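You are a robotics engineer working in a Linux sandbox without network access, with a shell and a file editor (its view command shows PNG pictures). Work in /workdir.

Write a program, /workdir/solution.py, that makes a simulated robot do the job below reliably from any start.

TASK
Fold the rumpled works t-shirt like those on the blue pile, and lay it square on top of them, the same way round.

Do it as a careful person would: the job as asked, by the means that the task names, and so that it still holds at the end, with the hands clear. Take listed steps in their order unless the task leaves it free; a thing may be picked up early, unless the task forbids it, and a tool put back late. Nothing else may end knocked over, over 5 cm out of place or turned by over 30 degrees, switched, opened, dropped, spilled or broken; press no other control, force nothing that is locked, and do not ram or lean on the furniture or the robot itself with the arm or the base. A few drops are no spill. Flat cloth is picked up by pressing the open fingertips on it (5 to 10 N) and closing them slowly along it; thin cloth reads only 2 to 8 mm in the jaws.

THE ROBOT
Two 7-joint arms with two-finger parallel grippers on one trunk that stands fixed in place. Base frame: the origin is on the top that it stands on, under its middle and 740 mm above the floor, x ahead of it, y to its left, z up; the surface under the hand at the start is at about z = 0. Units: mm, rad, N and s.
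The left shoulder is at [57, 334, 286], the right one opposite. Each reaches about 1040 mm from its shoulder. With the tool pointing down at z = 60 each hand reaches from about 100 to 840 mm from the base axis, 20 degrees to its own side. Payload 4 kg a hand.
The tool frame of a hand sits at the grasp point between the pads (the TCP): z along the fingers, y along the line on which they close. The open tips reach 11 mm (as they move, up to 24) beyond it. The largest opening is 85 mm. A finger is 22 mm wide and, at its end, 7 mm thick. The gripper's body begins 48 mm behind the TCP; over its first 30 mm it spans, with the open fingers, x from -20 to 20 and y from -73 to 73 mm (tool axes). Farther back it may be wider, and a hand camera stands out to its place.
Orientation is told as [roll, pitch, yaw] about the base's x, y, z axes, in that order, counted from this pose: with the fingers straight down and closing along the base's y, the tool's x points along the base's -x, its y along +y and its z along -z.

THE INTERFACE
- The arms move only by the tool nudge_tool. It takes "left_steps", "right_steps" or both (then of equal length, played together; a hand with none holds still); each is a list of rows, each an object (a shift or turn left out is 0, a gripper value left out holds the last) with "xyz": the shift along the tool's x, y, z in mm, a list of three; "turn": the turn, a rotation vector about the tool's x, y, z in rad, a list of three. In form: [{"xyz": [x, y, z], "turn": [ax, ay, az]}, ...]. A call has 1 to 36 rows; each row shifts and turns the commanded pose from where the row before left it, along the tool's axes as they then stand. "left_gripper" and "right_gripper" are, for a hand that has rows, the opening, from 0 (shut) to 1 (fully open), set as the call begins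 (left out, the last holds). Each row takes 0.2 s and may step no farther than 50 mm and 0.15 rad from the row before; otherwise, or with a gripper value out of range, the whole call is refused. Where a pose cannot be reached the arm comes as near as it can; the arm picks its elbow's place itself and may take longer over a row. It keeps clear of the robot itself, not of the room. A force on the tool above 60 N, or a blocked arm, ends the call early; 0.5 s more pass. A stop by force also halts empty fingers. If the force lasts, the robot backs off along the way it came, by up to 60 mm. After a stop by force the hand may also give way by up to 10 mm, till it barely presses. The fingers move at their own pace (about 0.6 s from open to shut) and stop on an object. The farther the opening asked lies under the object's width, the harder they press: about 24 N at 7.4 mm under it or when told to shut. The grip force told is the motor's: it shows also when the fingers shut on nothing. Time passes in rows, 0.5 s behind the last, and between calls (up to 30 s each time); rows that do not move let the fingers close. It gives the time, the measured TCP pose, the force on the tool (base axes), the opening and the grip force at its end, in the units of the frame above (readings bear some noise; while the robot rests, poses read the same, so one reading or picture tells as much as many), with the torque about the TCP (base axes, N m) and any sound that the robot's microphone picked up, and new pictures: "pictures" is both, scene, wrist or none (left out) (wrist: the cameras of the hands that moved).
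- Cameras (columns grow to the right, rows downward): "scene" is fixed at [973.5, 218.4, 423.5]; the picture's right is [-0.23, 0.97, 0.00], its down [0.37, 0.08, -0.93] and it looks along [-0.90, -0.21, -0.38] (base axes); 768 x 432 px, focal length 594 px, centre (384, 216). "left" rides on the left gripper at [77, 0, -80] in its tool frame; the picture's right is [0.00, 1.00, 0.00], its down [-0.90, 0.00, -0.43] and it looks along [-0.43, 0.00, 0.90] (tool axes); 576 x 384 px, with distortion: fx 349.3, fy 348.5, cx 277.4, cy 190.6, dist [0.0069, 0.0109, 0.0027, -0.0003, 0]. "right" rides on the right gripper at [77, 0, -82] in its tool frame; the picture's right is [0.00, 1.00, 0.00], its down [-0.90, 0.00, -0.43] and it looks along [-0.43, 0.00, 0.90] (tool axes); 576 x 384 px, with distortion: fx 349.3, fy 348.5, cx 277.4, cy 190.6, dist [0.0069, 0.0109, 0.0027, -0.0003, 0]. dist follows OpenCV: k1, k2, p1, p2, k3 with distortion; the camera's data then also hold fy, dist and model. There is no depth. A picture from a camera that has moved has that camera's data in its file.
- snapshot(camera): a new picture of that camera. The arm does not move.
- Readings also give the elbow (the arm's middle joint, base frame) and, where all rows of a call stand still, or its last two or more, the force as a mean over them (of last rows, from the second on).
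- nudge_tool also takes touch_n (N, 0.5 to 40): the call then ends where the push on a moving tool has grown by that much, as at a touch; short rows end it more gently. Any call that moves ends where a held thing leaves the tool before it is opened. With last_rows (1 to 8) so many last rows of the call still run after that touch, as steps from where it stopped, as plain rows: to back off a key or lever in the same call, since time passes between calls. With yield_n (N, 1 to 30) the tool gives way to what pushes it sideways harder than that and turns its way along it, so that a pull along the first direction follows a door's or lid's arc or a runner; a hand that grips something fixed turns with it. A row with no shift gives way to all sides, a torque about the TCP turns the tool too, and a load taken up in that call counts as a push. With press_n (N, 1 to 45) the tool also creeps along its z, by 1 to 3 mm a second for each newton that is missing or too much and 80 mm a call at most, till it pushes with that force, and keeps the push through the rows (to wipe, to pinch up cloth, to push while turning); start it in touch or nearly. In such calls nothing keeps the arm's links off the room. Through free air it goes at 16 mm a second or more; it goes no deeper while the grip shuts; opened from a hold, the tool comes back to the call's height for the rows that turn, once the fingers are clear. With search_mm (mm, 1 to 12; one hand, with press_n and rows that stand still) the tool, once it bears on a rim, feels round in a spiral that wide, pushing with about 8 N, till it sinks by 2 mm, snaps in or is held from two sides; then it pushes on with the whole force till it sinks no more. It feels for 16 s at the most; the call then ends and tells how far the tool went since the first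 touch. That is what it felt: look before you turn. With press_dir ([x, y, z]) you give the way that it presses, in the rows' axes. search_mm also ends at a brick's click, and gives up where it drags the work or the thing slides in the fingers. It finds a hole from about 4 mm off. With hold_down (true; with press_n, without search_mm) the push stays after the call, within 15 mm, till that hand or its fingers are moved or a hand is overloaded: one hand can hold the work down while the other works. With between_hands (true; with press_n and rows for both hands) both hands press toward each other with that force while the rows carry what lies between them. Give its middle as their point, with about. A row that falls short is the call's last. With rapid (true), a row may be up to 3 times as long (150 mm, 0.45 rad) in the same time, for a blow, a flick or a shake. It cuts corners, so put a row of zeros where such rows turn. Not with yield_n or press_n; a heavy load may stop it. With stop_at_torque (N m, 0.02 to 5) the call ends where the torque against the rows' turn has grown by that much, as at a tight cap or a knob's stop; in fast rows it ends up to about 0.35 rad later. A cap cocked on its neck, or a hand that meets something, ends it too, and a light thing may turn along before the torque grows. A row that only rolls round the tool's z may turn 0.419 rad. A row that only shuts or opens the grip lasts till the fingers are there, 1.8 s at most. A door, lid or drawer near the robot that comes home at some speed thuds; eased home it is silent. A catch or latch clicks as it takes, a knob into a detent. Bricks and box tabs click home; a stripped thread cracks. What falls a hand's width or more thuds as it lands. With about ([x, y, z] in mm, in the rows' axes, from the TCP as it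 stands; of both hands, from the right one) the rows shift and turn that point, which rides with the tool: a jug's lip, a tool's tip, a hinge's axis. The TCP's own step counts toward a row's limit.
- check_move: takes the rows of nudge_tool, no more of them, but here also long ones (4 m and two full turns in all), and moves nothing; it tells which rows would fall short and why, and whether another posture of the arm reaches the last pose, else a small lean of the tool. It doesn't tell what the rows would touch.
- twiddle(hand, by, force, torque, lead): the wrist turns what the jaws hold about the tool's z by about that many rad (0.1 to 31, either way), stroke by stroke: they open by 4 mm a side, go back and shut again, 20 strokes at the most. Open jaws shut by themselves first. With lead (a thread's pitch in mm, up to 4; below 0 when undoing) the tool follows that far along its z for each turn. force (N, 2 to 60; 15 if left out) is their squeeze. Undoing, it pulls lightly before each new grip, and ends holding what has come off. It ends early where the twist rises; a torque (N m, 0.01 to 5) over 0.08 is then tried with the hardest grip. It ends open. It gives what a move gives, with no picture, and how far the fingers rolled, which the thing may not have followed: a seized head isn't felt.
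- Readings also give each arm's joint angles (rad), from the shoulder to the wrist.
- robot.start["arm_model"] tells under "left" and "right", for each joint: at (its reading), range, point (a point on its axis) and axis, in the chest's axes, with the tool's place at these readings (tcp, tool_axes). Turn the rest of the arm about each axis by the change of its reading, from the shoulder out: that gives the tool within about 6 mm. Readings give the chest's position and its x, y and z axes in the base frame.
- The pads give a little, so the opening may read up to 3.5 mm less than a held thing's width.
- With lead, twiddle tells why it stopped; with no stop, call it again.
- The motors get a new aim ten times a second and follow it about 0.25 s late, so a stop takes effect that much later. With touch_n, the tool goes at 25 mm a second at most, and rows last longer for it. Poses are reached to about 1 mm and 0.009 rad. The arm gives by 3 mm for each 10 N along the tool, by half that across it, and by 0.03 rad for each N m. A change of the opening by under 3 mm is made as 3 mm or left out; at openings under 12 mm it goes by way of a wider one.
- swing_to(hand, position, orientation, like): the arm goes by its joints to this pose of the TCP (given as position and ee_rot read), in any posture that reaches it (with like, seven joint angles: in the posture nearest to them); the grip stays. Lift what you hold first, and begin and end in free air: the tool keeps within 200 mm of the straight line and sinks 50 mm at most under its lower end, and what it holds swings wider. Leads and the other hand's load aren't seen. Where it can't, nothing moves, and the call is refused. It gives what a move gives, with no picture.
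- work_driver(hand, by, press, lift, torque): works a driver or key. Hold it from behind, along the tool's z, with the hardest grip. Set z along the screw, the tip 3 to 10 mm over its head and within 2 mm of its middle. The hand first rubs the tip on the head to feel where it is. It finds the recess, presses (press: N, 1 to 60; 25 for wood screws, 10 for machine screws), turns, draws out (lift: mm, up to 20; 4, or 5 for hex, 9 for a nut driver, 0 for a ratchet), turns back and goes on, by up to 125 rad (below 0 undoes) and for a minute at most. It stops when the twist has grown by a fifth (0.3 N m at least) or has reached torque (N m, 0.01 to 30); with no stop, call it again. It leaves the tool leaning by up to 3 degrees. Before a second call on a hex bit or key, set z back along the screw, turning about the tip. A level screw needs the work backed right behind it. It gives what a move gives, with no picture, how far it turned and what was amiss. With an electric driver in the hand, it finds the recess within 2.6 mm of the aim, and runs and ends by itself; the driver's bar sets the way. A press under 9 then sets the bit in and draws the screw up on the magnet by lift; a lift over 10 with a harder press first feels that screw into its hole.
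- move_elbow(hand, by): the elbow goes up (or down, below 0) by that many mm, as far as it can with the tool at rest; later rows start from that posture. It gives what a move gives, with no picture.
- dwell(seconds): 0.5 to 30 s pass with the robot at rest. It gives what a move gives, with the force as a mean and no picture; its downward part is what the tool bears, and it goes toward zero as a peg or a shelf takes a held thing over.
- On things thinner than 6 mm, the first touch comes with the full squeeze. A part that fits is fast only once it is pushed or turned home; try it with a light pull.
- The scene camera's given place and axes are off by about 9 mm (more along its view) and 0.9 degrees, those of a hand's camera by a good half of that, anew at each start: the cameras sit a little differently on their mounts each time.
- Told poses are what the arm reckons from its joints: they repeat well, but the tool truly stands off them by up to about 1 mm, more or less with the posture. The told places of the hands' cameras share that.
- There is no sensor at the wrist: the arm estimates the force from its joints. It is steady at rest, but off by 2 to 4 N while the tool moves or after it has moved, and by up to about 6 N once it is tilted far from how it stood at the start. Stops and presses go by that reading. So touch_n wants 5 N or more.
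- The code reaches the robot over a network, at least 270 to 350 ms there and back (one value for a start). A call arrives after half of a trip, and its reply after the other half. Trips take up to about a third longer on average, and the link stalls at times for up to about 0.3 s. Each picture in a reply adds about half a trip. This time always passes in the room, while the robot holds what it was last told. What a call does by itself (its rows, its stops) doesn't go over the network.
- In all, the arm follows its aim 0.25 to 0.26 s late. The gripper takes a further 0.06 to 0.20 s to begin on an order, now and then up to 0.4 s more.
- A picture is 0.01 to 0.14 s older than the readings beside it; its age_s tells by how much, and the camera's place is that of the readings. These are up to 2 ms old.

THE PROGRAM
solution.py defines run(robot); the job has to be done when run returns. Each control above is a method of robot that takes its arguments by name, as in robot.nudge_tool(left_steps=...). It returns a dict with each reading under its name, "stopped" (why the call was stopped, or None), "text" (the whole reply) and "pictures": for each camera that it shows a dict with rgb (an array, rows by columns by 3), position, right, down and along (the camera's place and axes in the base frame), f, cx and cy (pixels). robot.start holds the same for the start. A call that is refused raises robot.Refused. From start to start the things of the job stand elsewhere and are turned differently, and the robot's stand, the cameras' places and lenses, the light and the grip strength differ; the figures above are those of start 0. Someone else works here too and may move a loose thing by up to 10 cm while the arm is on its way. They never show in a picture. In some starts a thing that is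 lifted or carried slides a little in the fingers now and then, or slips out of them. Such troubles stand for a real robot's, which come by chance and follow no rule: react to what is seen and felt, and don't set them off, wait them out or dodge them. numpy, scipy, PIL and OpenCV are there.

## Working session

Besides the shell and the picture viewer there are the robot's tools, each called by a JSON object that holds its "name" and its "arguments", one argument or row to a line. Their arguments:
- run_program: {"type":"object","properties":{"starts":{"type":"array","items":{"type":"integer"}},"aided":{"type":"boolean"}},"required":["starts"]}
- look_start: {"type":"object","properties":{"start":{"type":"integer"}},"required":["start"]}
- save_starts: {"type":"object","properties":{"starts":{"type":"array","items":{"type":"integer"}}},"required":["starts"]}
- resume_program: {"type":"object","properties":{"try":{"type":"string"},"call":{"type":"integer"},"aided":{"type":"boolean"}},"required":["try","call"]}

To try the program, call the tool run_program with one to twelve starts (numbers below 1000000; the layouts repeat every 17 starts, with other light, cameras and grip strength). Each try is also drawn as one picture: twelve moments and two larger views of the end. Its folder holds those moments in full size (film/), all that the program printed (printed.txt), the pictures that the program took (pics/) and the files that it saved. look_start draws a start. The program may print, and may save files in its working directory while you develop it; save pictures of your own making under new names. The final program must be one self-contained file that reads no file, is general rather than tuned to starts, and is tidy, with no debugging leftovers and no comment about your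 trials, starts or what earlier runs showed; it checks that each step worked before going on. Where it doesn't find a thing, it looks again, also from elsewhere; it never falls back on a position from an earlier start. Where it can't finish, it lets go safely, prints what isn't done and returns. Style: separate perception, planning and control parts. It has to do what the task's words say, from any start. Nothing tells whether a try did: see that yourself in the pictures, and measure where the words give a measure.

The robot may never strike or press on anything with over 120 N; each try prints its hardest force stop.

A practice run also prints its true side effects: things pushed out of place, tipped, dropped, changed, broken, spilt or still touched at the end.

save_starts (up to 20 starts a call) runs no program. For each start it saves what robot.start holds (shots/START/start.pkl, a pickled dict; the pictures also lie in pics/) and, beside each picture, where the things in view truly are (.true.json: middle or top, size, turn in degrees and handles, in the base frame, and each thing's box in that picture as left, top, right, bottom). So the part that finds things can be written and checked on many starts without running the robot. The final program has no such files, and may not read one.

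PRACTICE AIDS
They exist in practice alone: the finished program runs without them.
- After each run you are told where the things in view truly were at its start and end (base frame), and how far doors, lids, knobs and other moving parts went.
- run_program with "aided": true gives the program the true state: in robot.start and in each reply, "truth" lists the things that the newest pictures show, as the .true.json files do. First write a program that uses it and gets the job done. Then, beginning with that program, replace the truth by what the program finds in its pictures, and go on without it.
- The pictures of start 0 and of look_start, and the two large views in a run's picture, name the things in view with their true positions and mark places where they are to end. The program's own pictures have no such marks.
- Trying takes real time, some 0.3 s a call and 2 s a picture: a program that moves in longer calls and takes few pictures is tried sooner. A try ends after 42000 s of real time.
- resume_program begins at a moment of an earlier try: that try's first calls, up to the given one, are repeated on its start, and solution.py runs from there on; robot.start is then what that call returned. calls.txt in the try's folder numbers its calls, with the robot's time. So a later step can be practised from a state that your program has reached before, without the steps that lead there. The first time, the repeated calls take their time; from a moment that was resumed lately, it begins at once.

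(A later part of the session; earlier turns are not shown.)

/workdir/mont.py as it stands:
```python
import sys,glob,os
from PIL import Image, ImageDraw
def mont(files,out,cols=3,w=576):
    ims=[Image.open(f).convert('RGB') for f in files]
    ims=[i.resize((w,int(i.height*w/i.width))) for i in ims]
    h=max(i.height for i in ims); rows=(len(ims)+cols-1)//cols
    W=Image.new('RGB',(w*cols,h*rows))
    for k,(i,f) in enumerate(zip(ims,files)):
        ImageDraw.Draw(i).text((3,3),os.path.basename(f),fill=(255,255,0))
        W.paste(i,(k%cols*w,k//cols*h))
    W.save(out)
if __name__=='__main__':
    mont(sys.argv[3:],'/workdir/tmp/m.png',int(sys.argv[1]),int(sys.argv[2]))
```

```bash
cd /workdir; ls runs/009_start0 runs/009_start2; ls runs/009_start0/pics | grep png | tr '\n' ' '; grep -v '^      q' runs/009_start0/log.txt | cut -c1-190
```

```text
runs/009_start0:
calls.txt
film
film.png
log.txt
pics
printed.txt
solution.py

runs/009_start2:
log.txt
pics
printed.txt
solution.py
000_left.png 000_right.png 000_scene.png 005_left.png 005_right.png 006_left.png 006_right.png 008_left.png 008_right.png 014_left.png 014_right.png 014_scene.png 015_left.png 015_right.png 021_left.png 021_right.png 021_scene.png 023_left.png 023_right.png 023_scene.png 024_left.png 024_right.png 028_left.png 028_right.png 028_scene.png 030_left.png 030_right.png 030_scene.png 031_left.png 031_right.png 036_left.png 036_right.png 036_scene.png 037_left.png 037_right.png 037_scene.png 039_left.png 039_right.png 039_scene.png 041_left.png 041_right.png 046_left.png 046_right.png 046_scene.png 047_left.png 047_right.png 047_scene.png 049_left.png 049_right.png 049_scene.png 0 start 0 t=0.0 06:39:13  | l [467, 278, 294] F0 w85.1 g0 | r [445, -117, 288] F0 w85.1 g0
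(75, 0, 'fold')
0 swing t=8.1 06:39:22  | l [400, 330, 400] F0 w85.1 g0 | r [445, -117, 288] F0 w85.1 g0
[-0.08, 0.063, -0.086, 1.496, 0.007, 1.581, -0.002]
0 swing t=16.1 06:39:31  | l [400, 330, 400] F0 w85.1 g0 | r [400, -330, 400] F0 w85.1 g0
[-0.126, 0.068, -0.133, 1.491, 0.009, 1.587, -0.003]
1 survey t=18.2 06:39:37  | l [419, 330, 400] F0 w85.1 g0 | r [420, -100, 400] F0 w85.1 g0
2 survey t=21.3 06:39:43  | l [280, 399, 580] F-1 w85.1 g0 | r [280, -60, 579] F0 w85.1 g0
offset [array([2., 3.]), array([4., 4.])]
3 over neck t=26.0 06:39:50  | l [429, 480, 350] F0 w51.2 g0 | r [293, 135, 109] F-1 w85.1 g0
4 down t=27.8 06:40:06  | l [429, 480, 350] F0 w51.2 g0 | r [294, 136, 28] F1 w85.1 g1
5 grip t=31.0 06:42:45  | l [429, 480, 350] F0 w51.2 g0 | r [294, 136, 32] F6 w8.3 g23
6 carry t=33.8 06:45:38  | l [429, 480, 350] F0 w51.2 g0 | r [581, 97, 120] F0 w8.3 g23
7 drop t=37.6 06:47:43  | l [425, 260, 251] F0 w51.2 g0 | r [363, -232, 249] F0 w50.9 g0
      cloth [[437, 273, 2], [327, -210, 2], [535, 36, 30], [604, 17, 28]] neck [625.0, 143.0, 13.0] open 0.32 top 74.0
8 hem over t=39.5 06:47:48  | l [446, 250, 131] F0 w51.2 g0 | r [346, -194, 130] F0 w50.9 g0
9 hem down t=41.9 06:48:20  | l [447, 249, 24] F7 w49.6 g2 | r [347, -194, 22] F5 w51.2 g1
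10 hem grip t=44.5 06:50:36  | l [448, 249, 27] F8 w3.8 g24 | r [348, -193, 26] F7 w3.8 g24
11 lift t=52.2 06:57:37  | l [252, 131, 726] F-3 w3.8 g24 | r [248, -321, 724] F-2 w3.8 g24
      cloth [[263, 133, 701], [258, -329, 712], [293, -354, 165], [328, 139, 168]] neck [253.0, -97.0, 62.0] open 0.09 top 725.0
12 half t=58.1 07:01:24  | l [338, 130, 43] F-2 w3.5 g24 | r [340, -321, 42] F0 w3.5 g24
      cloth [[337, 145, 21], [338, -330, 26], [415, -339, 1], [415, 121, 1]] neck [238.0, -101.0, 2.0] open 0.5 top 33.0
13 release t=61.2 07:03:08  | l [320, 130, 133] F0 w29.4 g0 | r [320, -320, 132] F0 w29.4 g0
14 look t=66.5 07:03:18  | l [380, 400, 420] F0 w85.1 g0 | r [280, -60, 580] F0 w85.1 g0
      cloth [[311, 143, 9], [330, -334, 18], [415, -339, 1], [415, 121, 1]] neck [238.0, -101.0, 2.0] open 0.51 top 28.0
H: neck 232.0 fold 606.0 sides 142.0 -338.0 left profile [(70, np.float64(106.0)), (90, np.float64(142.0)), (110, np.float64(144.0)), (130, np.float64(156.0)), (150, np.float64(168.0)), (170
15 side over t=70.7 07:03:27  | l [307, 128, 133] F-1 w49.9 g0 | r [581, 128, 133] F-2 w50.6 g0
16 side down t=72.8 07:03:54  | l [308, 128, 25] F5 w50.6 g1 | r [582, 128, 26] F3 w50.9 g1
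17 side grip t=75.5 07:06:06  | l [308, 127, 28] F7 w3.5 g24 | r [583, 128, 29] F4 w5.1 g24
18 flip t=77.9 07:08:00  | l [308, 0, 53] F-1 w3.2 g24 | r [580, 0, 53] F-1 w4.8 g24
19 release t=81.6 07:09:51  | l [308, -30, 143] F0 w29.1 g0 | r [581, -30, 142] F0 w30.1 g0
20 look t=85.8 07:10:00  | l [379, 400, 419] F-1 w85.1 g0 | r [280, -60, 579] F1 w85.1 g0
      cloth [[315, -35, 26], [335, -316, 17], [419, -332, 1], [424, 127, 1]] neck [242.0, -83.0, 2.0] open 0.49 top 43.0
flap: fold 612.0 left far/near 74.0 120.0 right -312.0 profile [(50, np.float64(88.0)), (70, np.float64(114.0)), (90, np.float64(128.0)), (110, np.float64(144.0)), (130, np.float64(158.0)), 
21 roll over t=90.3 07:10:08  | l [301, 104, 136] F-1 w56.3 g0 | r [583, 57, 137] F-1 w56.0 g0
22 roll down t=92.4 07:10:38  | l [301, 104, 26] F1 w56.3 g0 | r [584, 58, 29] F5 w57.0 g1
23 roll grip t=98.8 07:15:37  | l [301, 104, 30] F2 w2.6 g24 | r [585, 58, 34] F5 w8.3 g7
24 lift t=103.2 07:18:31  | l [302, 0, 531] F-2 w2.6 g24 | r [581, -1, 532] F-1 w7.7 g5
      cloth [[542, 1, 245], [486, 18, 56], [467, 10, 7], [420, 25, 390]] neck [277.0, -7.0, 338.0] open 0.09 top 530.0
25 drape t=108.2 07:22:01  | l [302, -36, 59] F1 w2.6 g23 | r [584, -36, 59] F0 w7.7 g5
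      cloth [[531, 198, 16], [499, 18, 12], [484, -26, 1], [407, 85, 12]] neck [258.0, 120.0, 2.0] open 0.29 top 62.0
26 release t=111.8 07:23:42  | l [301, -53, 149] F1 w29.1 g0 | r [582, -54, 148] F0 w29.4 g0
27 look t=116.1 07:23:50  | l [380, 401, 420] F0 w85.1 g0 | r [281, -60, 579] F0 w85.1 g0
      cloth [[531, 198, 16], [498, 18, 11], [485, -25, 1], [407, 87, 12]] neck [257.0, 122.0, 2.0] open 0.3 top 62.0
packet: x 244.0 676.0 far 220.0 -28.0 near 202.0 -52.0
28  t=120.1 07:23:56  | l [430, 251, 381] F0 w85.1 g0 | r [432, -150, 380] F0 w85.1 g0
29 carry over t=122.7 07:24:02  | l [648, 183, 135] F0 w60.5 g0 | r [605, 8, 135] F0 w60.2 g0
30 carry down t=124.8 07:24:34  | l [648, 183, 28] F4 w60.8 g1 | r [606, 9, 28] F4 w60.5 g1
31 carry grip t=131.3 07:30:34  | l [650, 182, 32] F6 w7.0 g8 | r [606, 10, 33] F4 w4.5 g24
32 lift t=137.0 07:35:34  | l [275, 611, 450] F0 w6.4 g6 | r [280, 439, 449] F-2 w3.8 g24
      cloth [[294, 530, 182], [330, 529, 226], [334, 578, 152], [253, 401, 135]] neck [242.0, 476.0, 86.0] open 0.08 top 460.0
33 lay t=141.2 07:40:56  | l [634, 611, 95] F0 w6.4 g6 | r [642, 436, 96] F0 w3.8 g23
      cloth [[417, 505, 41], [471, 512, 41], [435, 582, 40], [406, 360, 12]] neck [308.0, 465.0, 41.0] open 0.28 top 109.0
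34 release t=144.9 07:43:51  | l [652, 612, 155] F0 w30.4 g0 | r [660, 436, 156] F0 w30.1 g0
35 end t=149.6 07:44:02  | l [305, 524, 580] F0 w85.1 g0 | r [401, -101, 420] F0 w85.1 g0
      cloth [[417, 505, 41], [471, 512, 41], [435, 582, 40], [406, 360, 12]] neck [308.0, 466.0, 41.0] open 0.29 top 103.0
{'name': 'works t-shirt', 'centre': [509.0, 510.0, 55.0], 'corners': [[666.0, 407.0, 65.0], [666.0, 610.0, 69.0], [301.0, 623.0, 51.0], [311.0, 428.0, 48.0]], 'top_z': 103.0, 'own_corners': 
```

View /workdir/runs/009_start0/film.png

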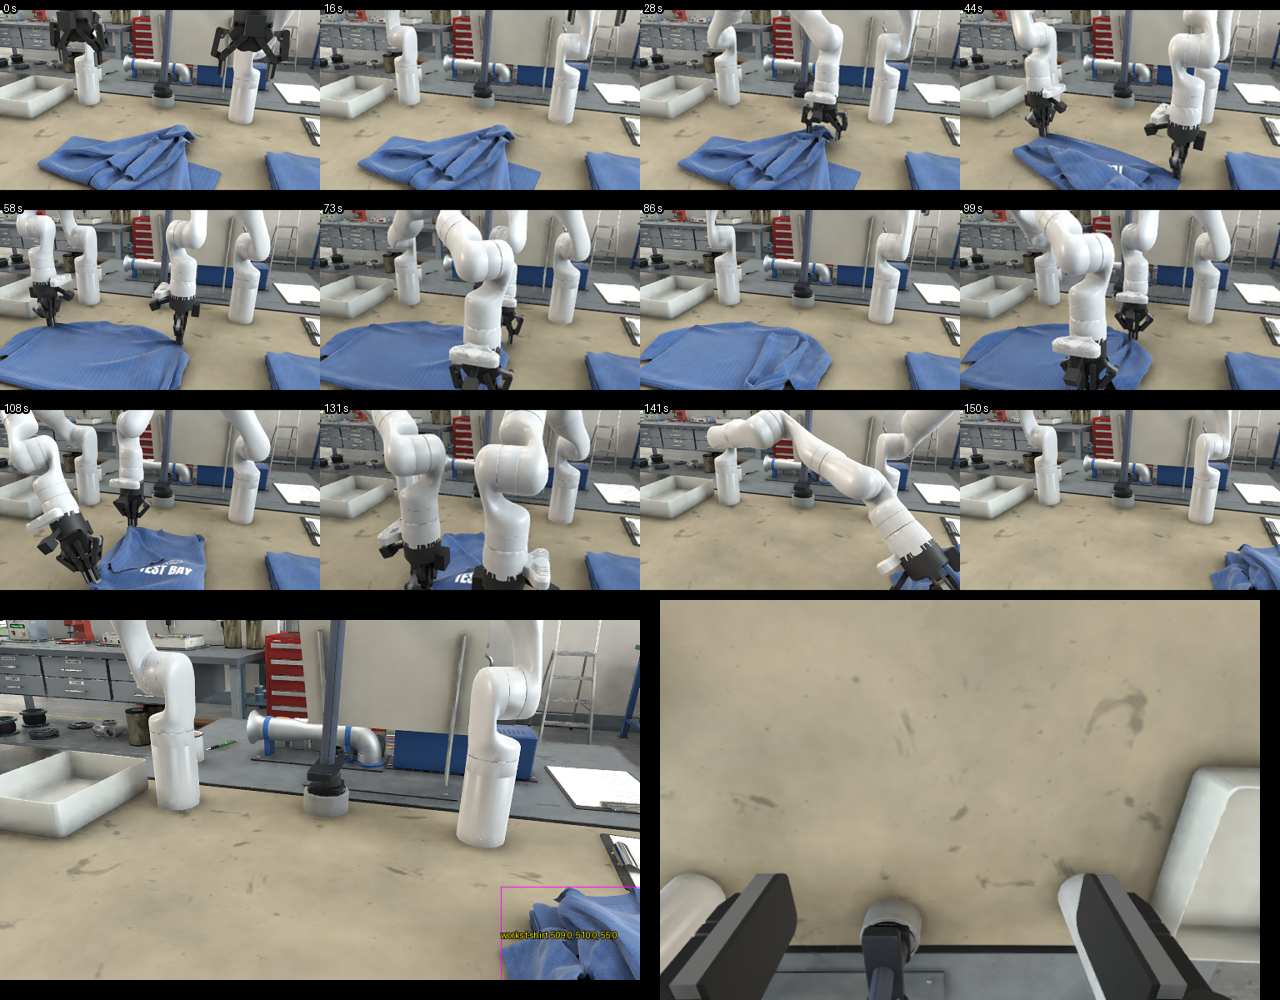

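```bash
cd /workdir; tail -n 3 runs/009_start2/log.txt runs/009_start3/log.txt | cut -c1-200; S="0 2 3 5 6 8 9 10 11 14 15 16"; python3 view.py "170,700,-430,260" 1.45 8 4 $(for k in $S; do ls runs/009_start$k/pics/023_right.png 2>/dev/null; done); cp tmp/m.png tmp/a.png;  python3 view.py "170,700,-430,260" 1.45 12 4 $(for k in $S; do ls runs/009_start$k/pics/030_right.png 2>/dev/null; done); cp tmp/m.png tmp/b.png
```

```text
==> runs/009_start2/log.txt <==
      q [0.34, 0.34, -0.34, 2.17, 0.4, 0.55, -0.99] [0.64, 1.2, -0.53, 0.42, 0.49, 1.56, -0.85]
16 side down t=71.4 07:02:34  | l [372, 146, 22] F3 w68.5 g0 | r [584, 138, 26] F4 w49.9 g1
      q [0.61, 0.61, 0.01, 2.29, 0.65, 0.13, -1.25] [0.6, 1.3, -0.56, 0.58, 0.56, 1.34, -0.91]

==> runs/009_start3/log.txt <==
      q [0.26, 0.84, -0.2, 1.14, 0.16, 1.16, -2.03] [0.13, 0.96, -0.75, 1.11, 0.62, 1.29, -2.4]
30 carry down t=124.5 07:29:41  | l [624, 119, 32] F11 w61.1 g3 | r [601, -68, 27] F8 w60.9 g2
      q [0.26, 0.98, -0.2, 1.22, 0.19, 0.96, -2.05] [0.14, 1.09, -0.67, 1.2, 0.68, 1.08, -2.44]
```

View /workdir/tmp/a.png

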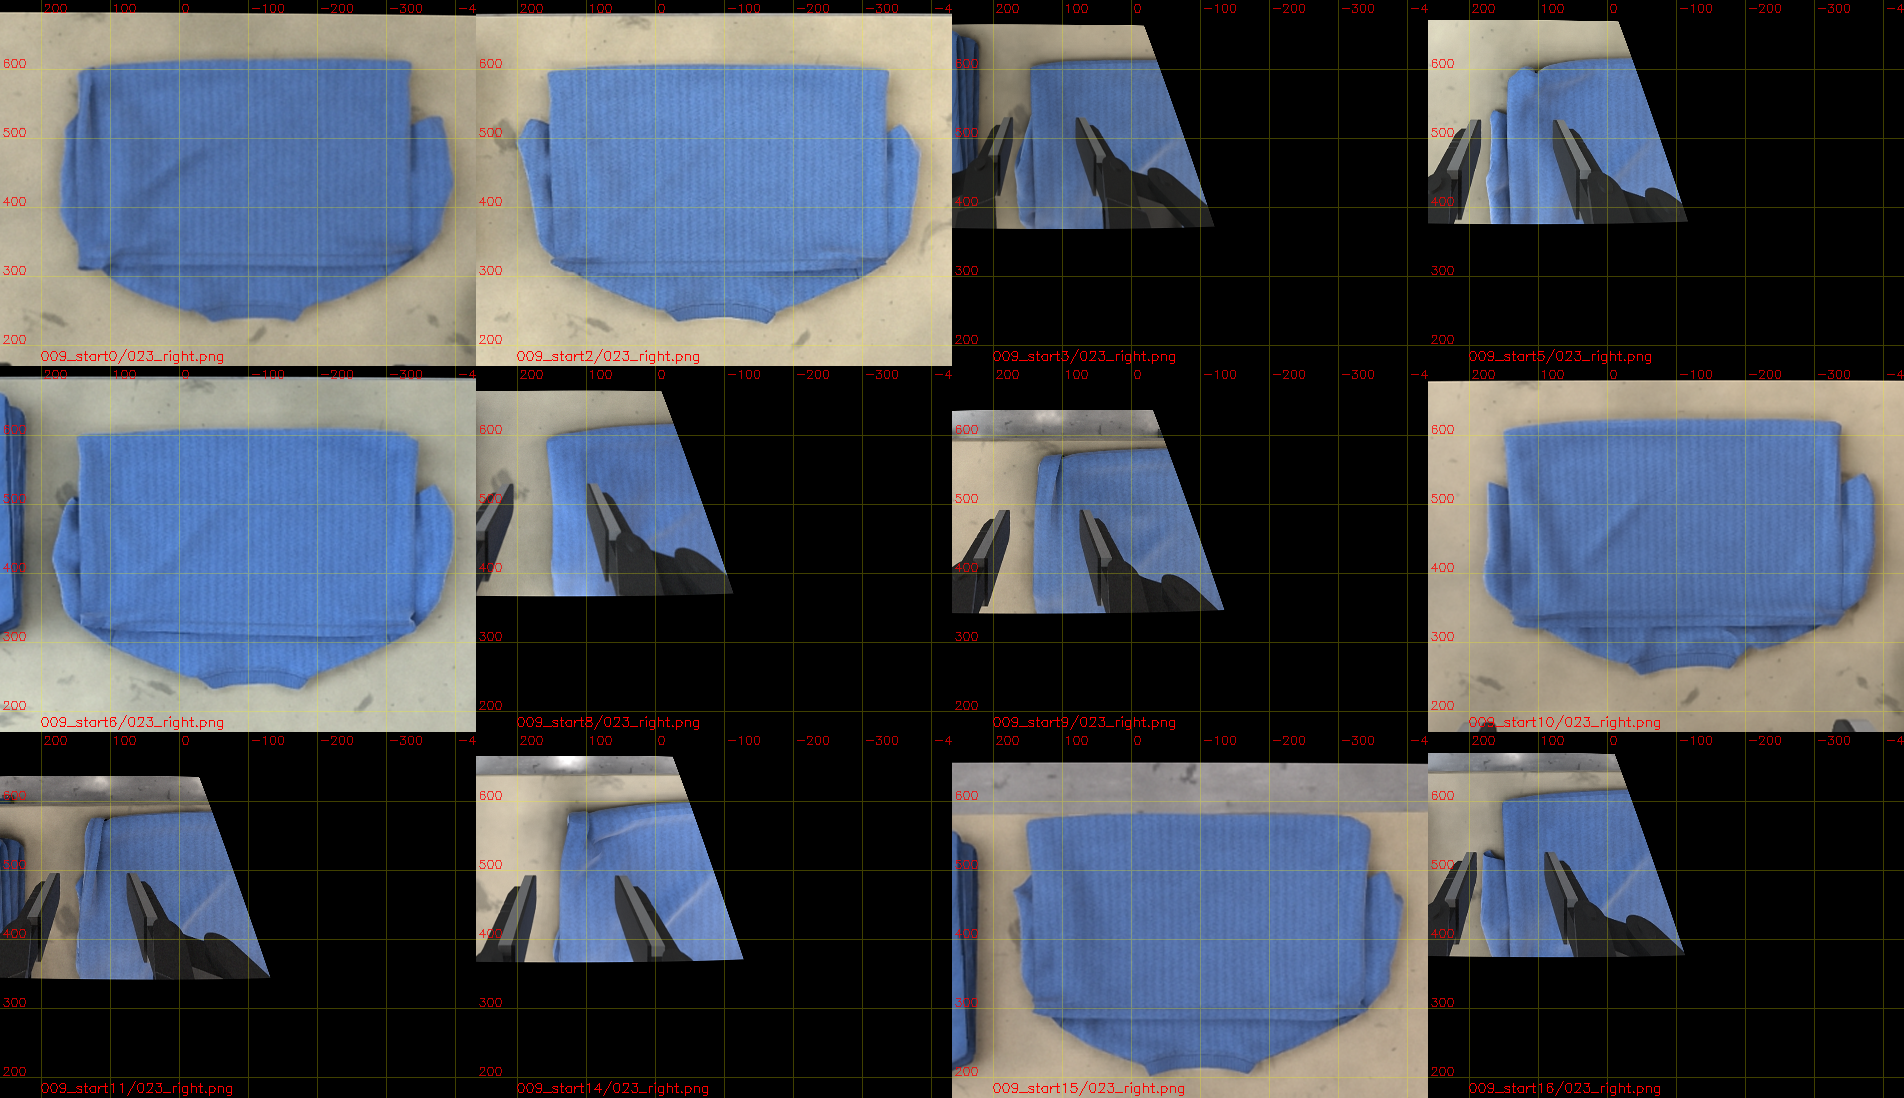

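View /workdir/tmp/b.png

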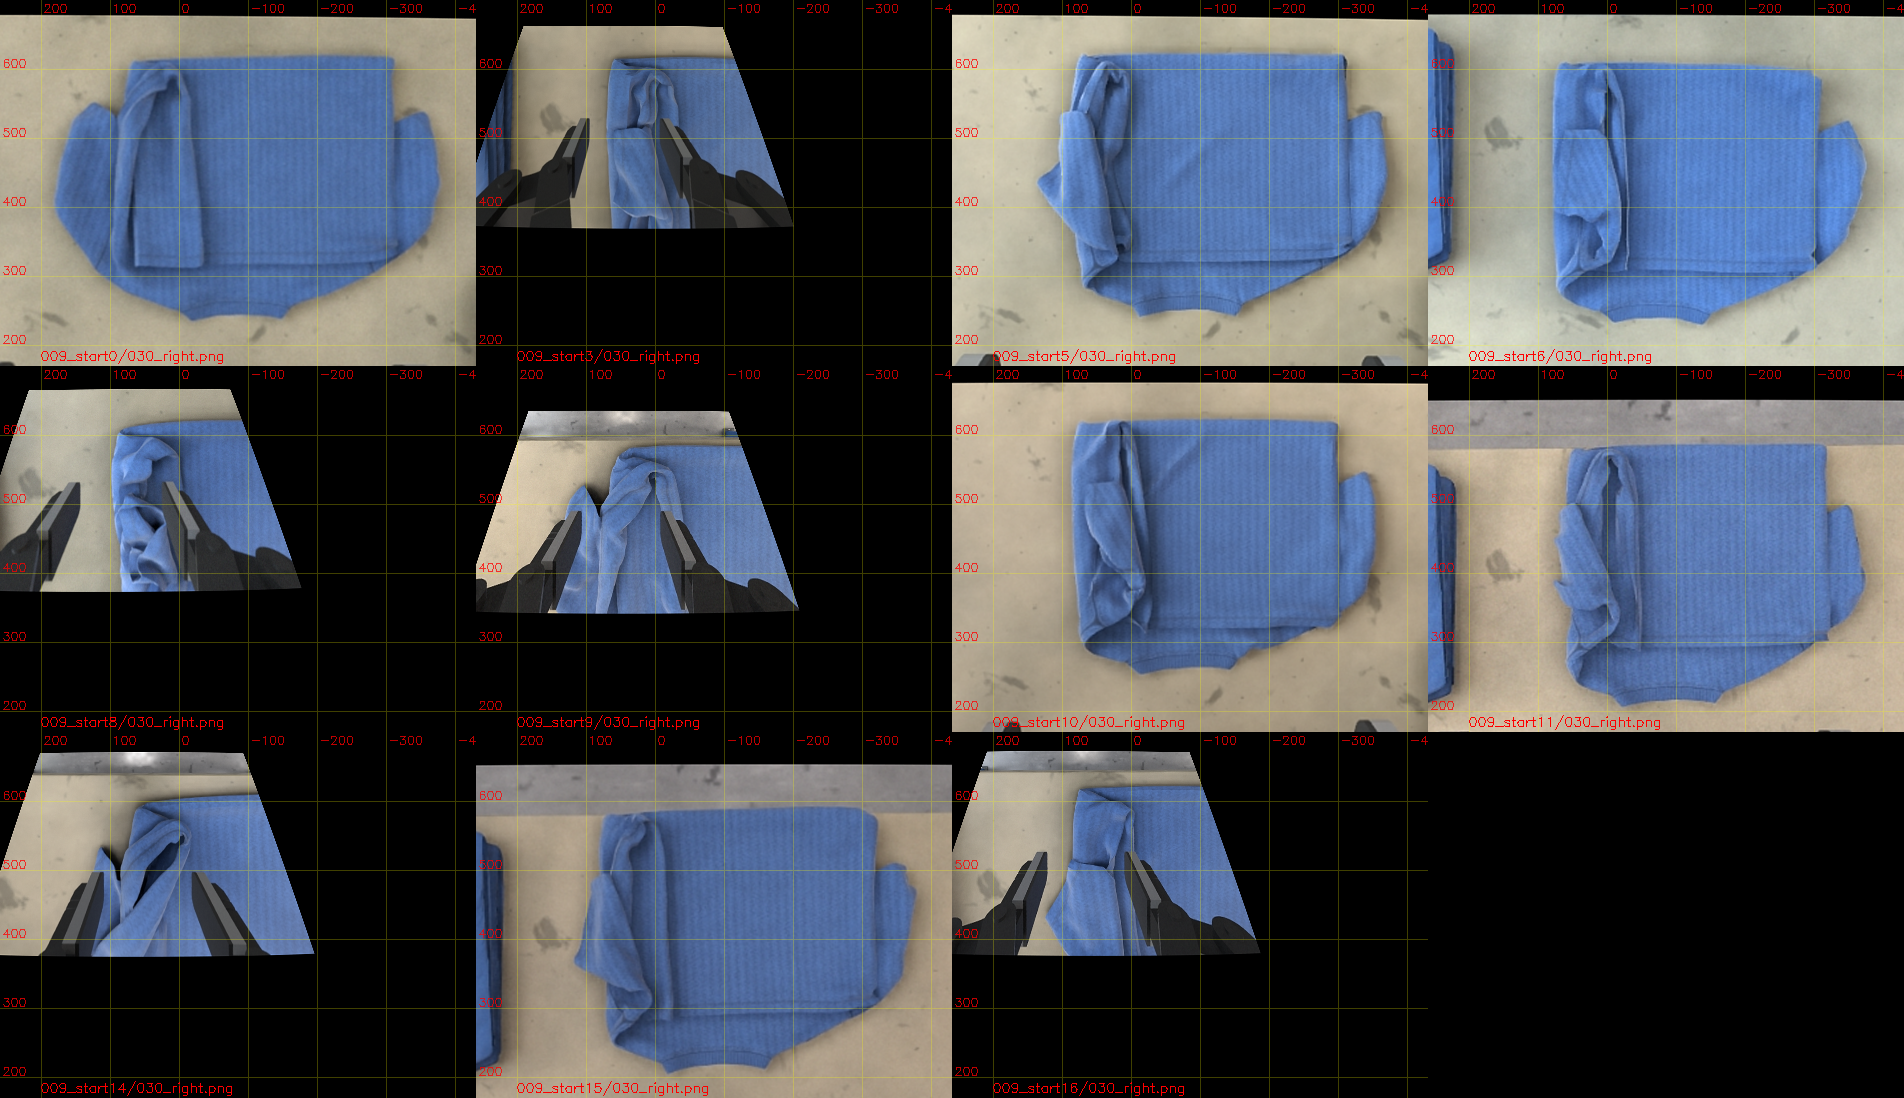

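```bash
cd /workdir; cat > nth.sh <<'E'
#!/bin/bash
# nth.sh run cam index starts...
r=$1; c=$2; n=$3; shift 3
for k in "$@"; do ls runs/${r}_start$k/pics/*_$c.png | sed -n ${n}p; done
E
chmod +x nth.sh; S="0 3 5 6 8 9 10 11 14 15 16"; ls runs/009_start0/pics/*_right.png | nl | sed 's/runs.*pics.//' | tr '\n' ' '; python3 view.py "170,720,-200,330" 1.45 20 4 $(./nth.sh 009 right 15 $S); cp tmp/m.png tmp/a.png; python3 mont.py 4 450 $(./nth.sh 009 left 19 $S); cp tmp/m.png tmp/b.png
```

```text
     1	000_right.png      2	005_right.png      3	006_right.png      4	008_right.png      5	014_right.png      6	015_right.png      7	021_right.png      8	023_right.png      9	024_right.png     10	028_right.png     11	030_right.png     12	031_right.png     13	036_right.png     14	037_right.png     15	039_right.png     16	041_right.png     17	046_right.png     18	047_right.png     19	049_right.png 
```

View /workdir/tmp/a.png

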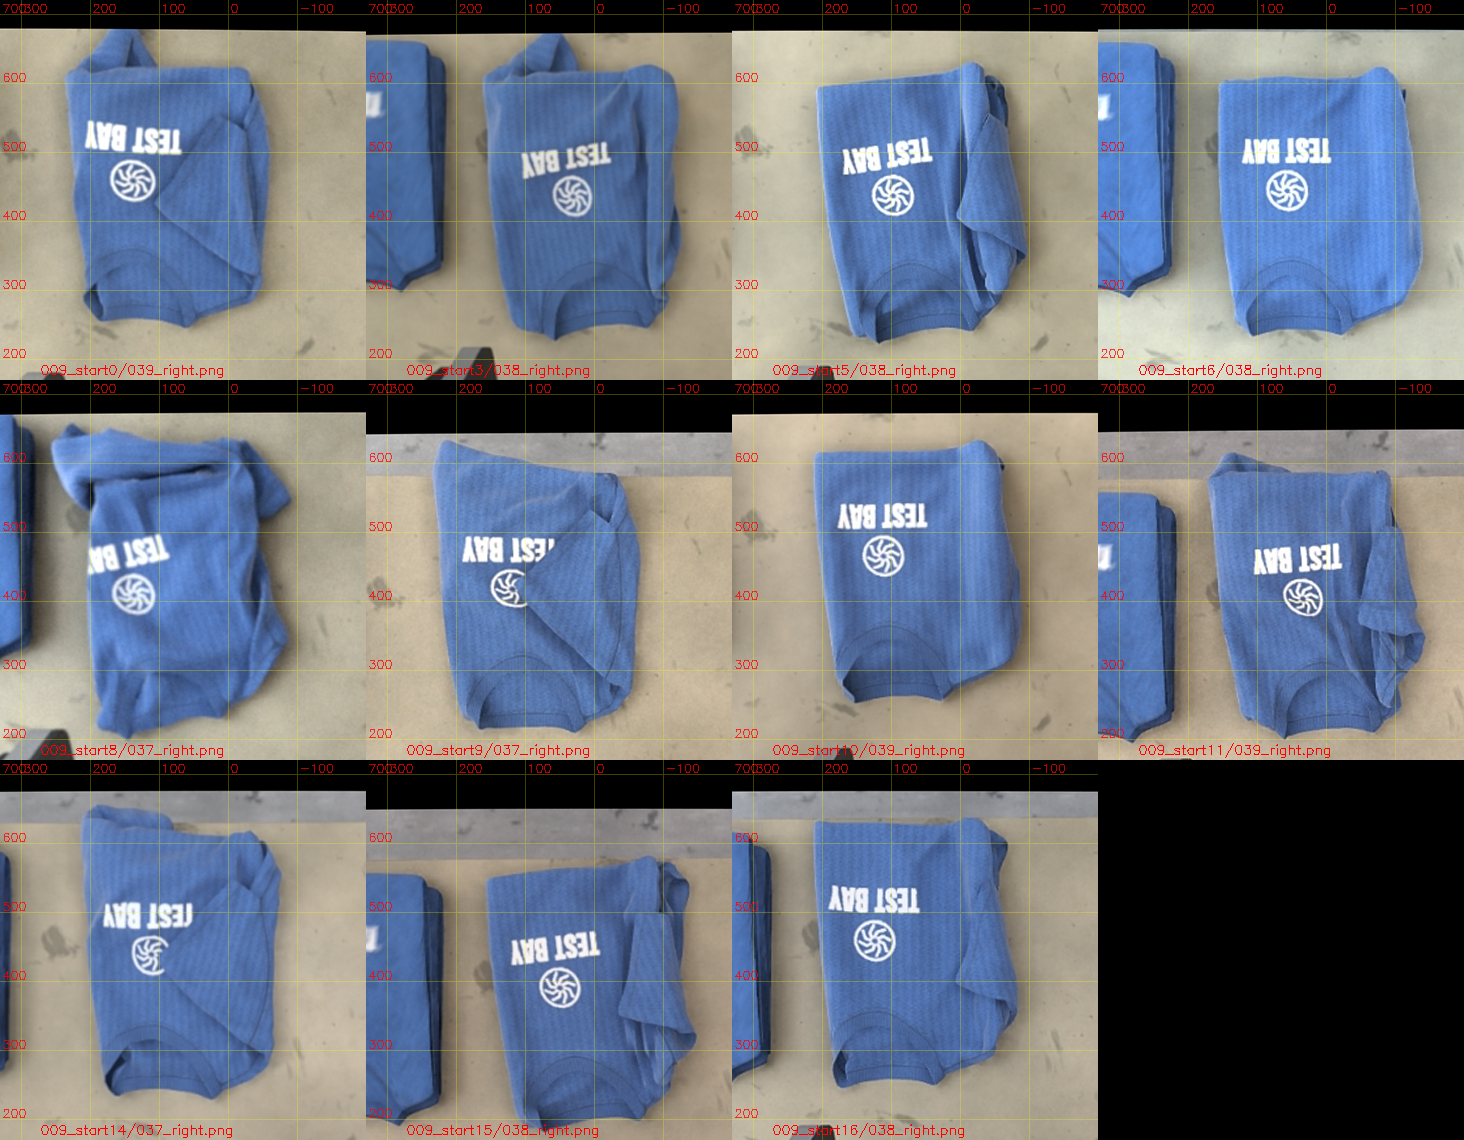

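View /workdir/tmp/b.png

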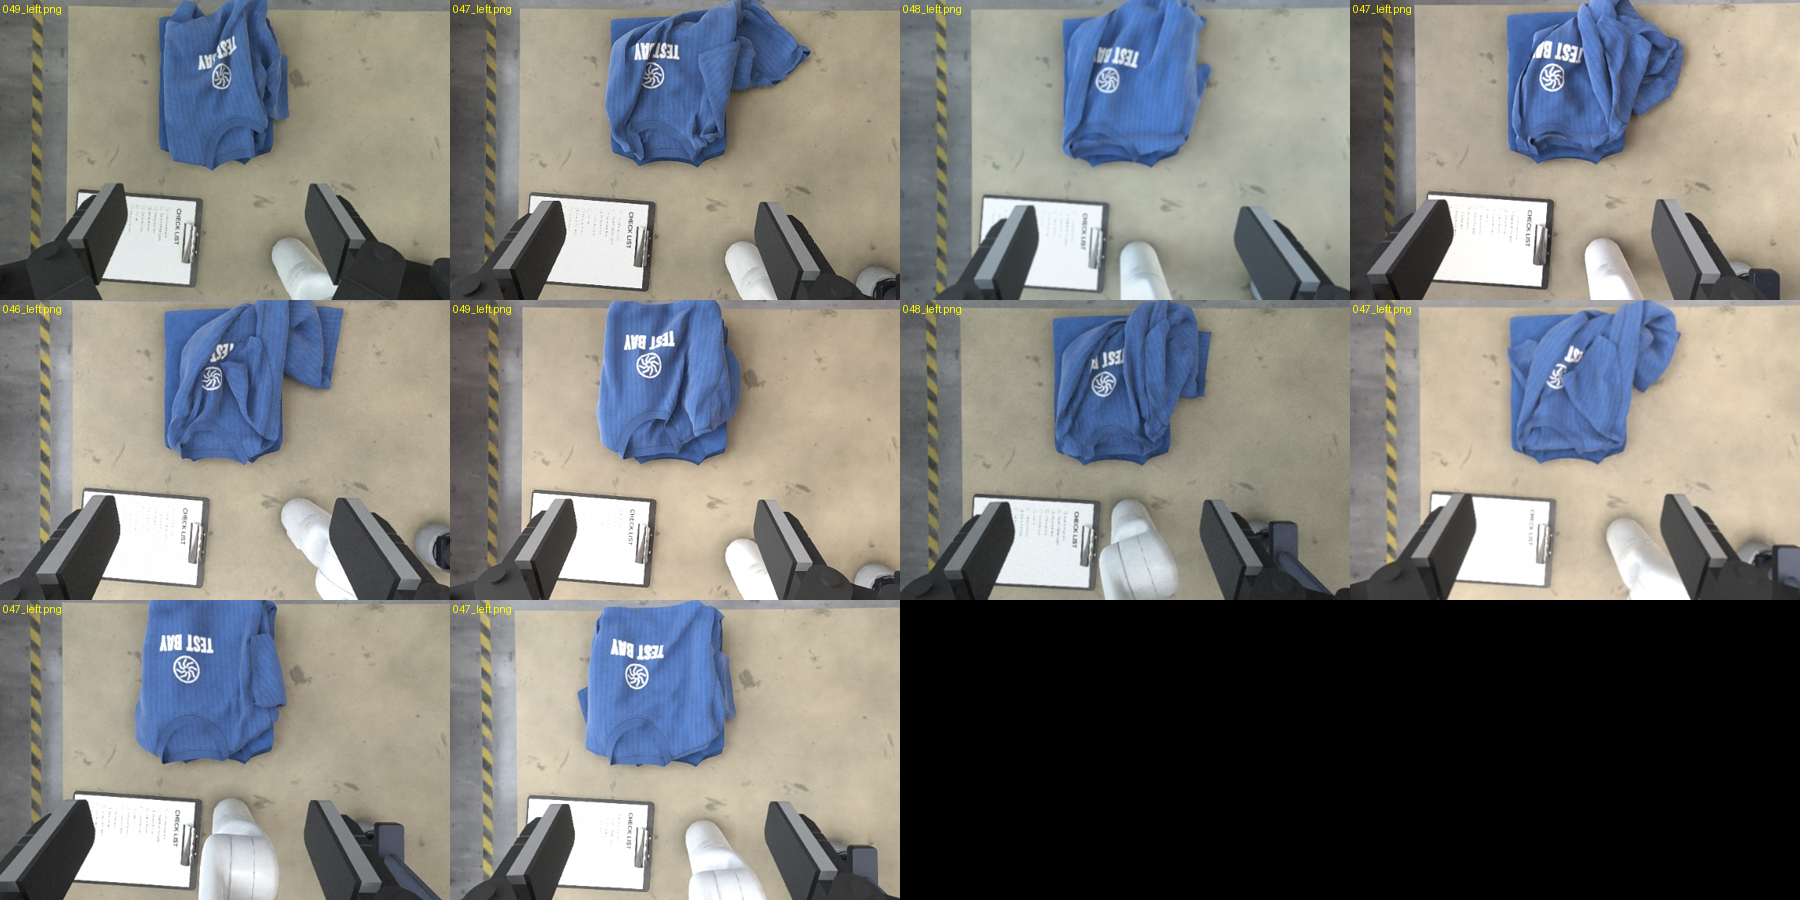

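```bash
cd /workdir; ls runs/009_start0/pics/*_scene.png | nl | sed 's/runs.*pics.//' | tr '\n' ' '; python3 mont.py 3 640 $(for k in 10 6 16; do ./nth.sh 009 scene 7 $k; ./nth.sh 009 scene 8 $k; ./nth.sh 009 scene 10 $k; done) $(./nth.sh 009 scene 10 15 0 8); for k in 6 10; do sed -n '/^H:/,$p' runs/009_start$k/log.txt | grep -v '^      q' | sed 's/np.float64//g' | cut -c1-150 | grep -E 'grip|cloth|H:|flap|packet|lift|drape'; done
```

```text
     1	000_scene.png      2	014_scene.png      3	021_scene.png      4	023_scene.png      5	028_scene.png      6	030_scene.png      7	036_scene.png      8	037_scene.png      9	039_scene.png     10	046_scene.png     11	047_scene.png     12	049_scene.png H: neck 236.0 fold 608.0 sides 150.0 -344.0 left profile [(70, (118.0)), (90, (148.0)), (110, (168.0)), (130, (172.0)), (150, (176.0)), (170, (182.0))
17 side grip t=74.5 07:04:43  | l [370, 149, 29] F11 w5.7 g28 | r [583, 138, 29] F3 w3.6 g41
      cloth [[313, -23, 23], [319, -298, 17], [422, -319, 1], [408, 31, 17]] neck [242.0, -66.0, 2.0] open 0.41 top 47.0
flap: fold 612.0 left far/near 78.0 74.0 right -306.0 profile [(50, (74.0)), (70, (74.0)), (90, (76.0)), (110, (78.0)), (130, (80.0)), (150, (80.0)), 
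23 roll grip t=95.0 07:13:50  | l [306, 55, 30] F10 w6.3 g24 | r [584, 63, 33] F6 w6.9 g36
24 lift t=99.1 07:16:58  | l [306, -51, 528] F0 w6.0 g24 | r [581, -50, 531] F2 w6.3 g35
      cloth [[323, -81, 443], [316, -93, 147], [410, -65, 24], [395, -109, 376]] neck [258.0, -52.0, 374.0] open 0.08 top 538.0
25 drape t=104.0 07:20:33  | l [304, -86, 56] F0 w6.0 g23 | r [582, -84, 60] F1 w6.3 g35
      cloth [[325, -54, 2], [310, 5, 5], [425, -70, 1], [384, -11, 5]] neck [246.0, 40.0, 2.0] open 0.27 top 67.0
      cloth [[325, -60, 2], [309, 4, 2], [426, -70, 1], [384, -10, 5]] neck [244.0, 43.0, 2.0] open 0.29 top 53.0
packet: x 238.0 612.0 far 158.0 -114.0 near 142.0 -130.0
31 carry grip t=125.1 07:28:29  | l [265, 111, 32] F19 w4.8 g19 | r [305, -98, 32] F14 w4.5 g41
32 lift t=130.5 07:33:27  | l [667, 480, 429] F0 w3.9 g41 | r [668, 268, 432] F3 w3.9 g41
      cloth [[671, 299, 342], [670, 168, 34], [609, 443, 191], [657, 231, 250]] neck [649.0, 418.0, 406.0] open 0.14 top 443.0
      cloth [[425, 295, 46], [663, 173, 13], [540, 453, 40], [483, 217, 1]] neck [342.0, 418.0, 63.0] open 0.3 top 115.0
      cloth [[427, 295, 43], [663, 173, 13], [541, 453, 40], [484, 216, 1]] neck [325.0, 416.0, 41.0] open 0.31 top 114.0
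H: neck 250.0 fold 614.0 sides 152.0 -332.0 left profile [(70, (138.0)), (90, (144.0)), (110, (170.0)), (130, (180.0)), (150, (182.0)), (170, (178.0))
17 side grip t=75.3 07:10:09  | l [384, 153, 29] F8 w5.2 g26 | r [588, 139, 29] F4 w3.2 g38
      cloth [[311, -16, 28], [329, -291, 3], [431, -300, 1], [419, 25, 19]] neck [258.0, -70.0, 3.0] open 0.41 top 50.0
flap: fold 616.0 left far/near 86.0 78.0 right -292.0 profile [(50, (74.0)), (70, (78.0)), (90, (78.0)), (110, (80.0)), (130, (82.0)), (150, (84.0)), 
23 roll grip t=98.1 07:26:08  | l [321, 60, 31] F7 w6.8 g24 | r [585, 71, 33] F6 w7.9 g14
24 lift t=102.2 07:29:42  | l [320, 0, 530] F1 w6.5 g24 | r [584, 0, 529] F-2 w7.2 g11
      cloth [[325, -44, 457], [319, -35, 148], [427, -12, 18], [406, -48, 384]] neck [277.0, 9.0, 364.0] open 0.07 top 537.0
25 drape t=107.1 07:33:40  | l [320, -36, 58] F0 w6.5 g24 | r [584, -36, 57] F-2 w7.2 g10
      cloth [[324, -18, 1], [310, 53, 2], [449, -28, 1], [404, 38, 5]] neck [258.0, 97.0, 2.0] open 0.27 top 65.0
      cloth [[324, -18, 2], [309, 51, 2], [449, -28, 1], [405, 38, 5]] neck [257.0, 98.0, 2.0] open 0.29 top 56.0
packet: x 250.0 618.0 far 214.0 -56.0 near 188.0 -80.0
31 carry grip t=129.7 07:45:47  | l [597, 174, 32] F6 w4.9 g38 | r [612, -17, 33] F7 w6.5 g20
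32 lift t=135.3 07:47:48  | l [275, 621, 449] F-2 w4.9 g38 | r [277, 427, 447] F-1 w5.9 g18
      cloth [[317, 449, 142], [294, 576, 115], [342, 551, 163], [288, 406, 172]] neck [274.0, 554.0, 96.0] open 0.09 top 465.0
      cloth [[406, 442, 41], [355, 580, 41], [444, 555, 40], [468, 383, 34]] neck [318.0, 563.0, 41.0] open 0.29 top 111.0
      cloth [[406, 442, 41], [355, 580, 41], [444, 555, 40], [469, 383, 34]] neck [318.0, 563.0, 41.0] open 0.3 top 94.0
```

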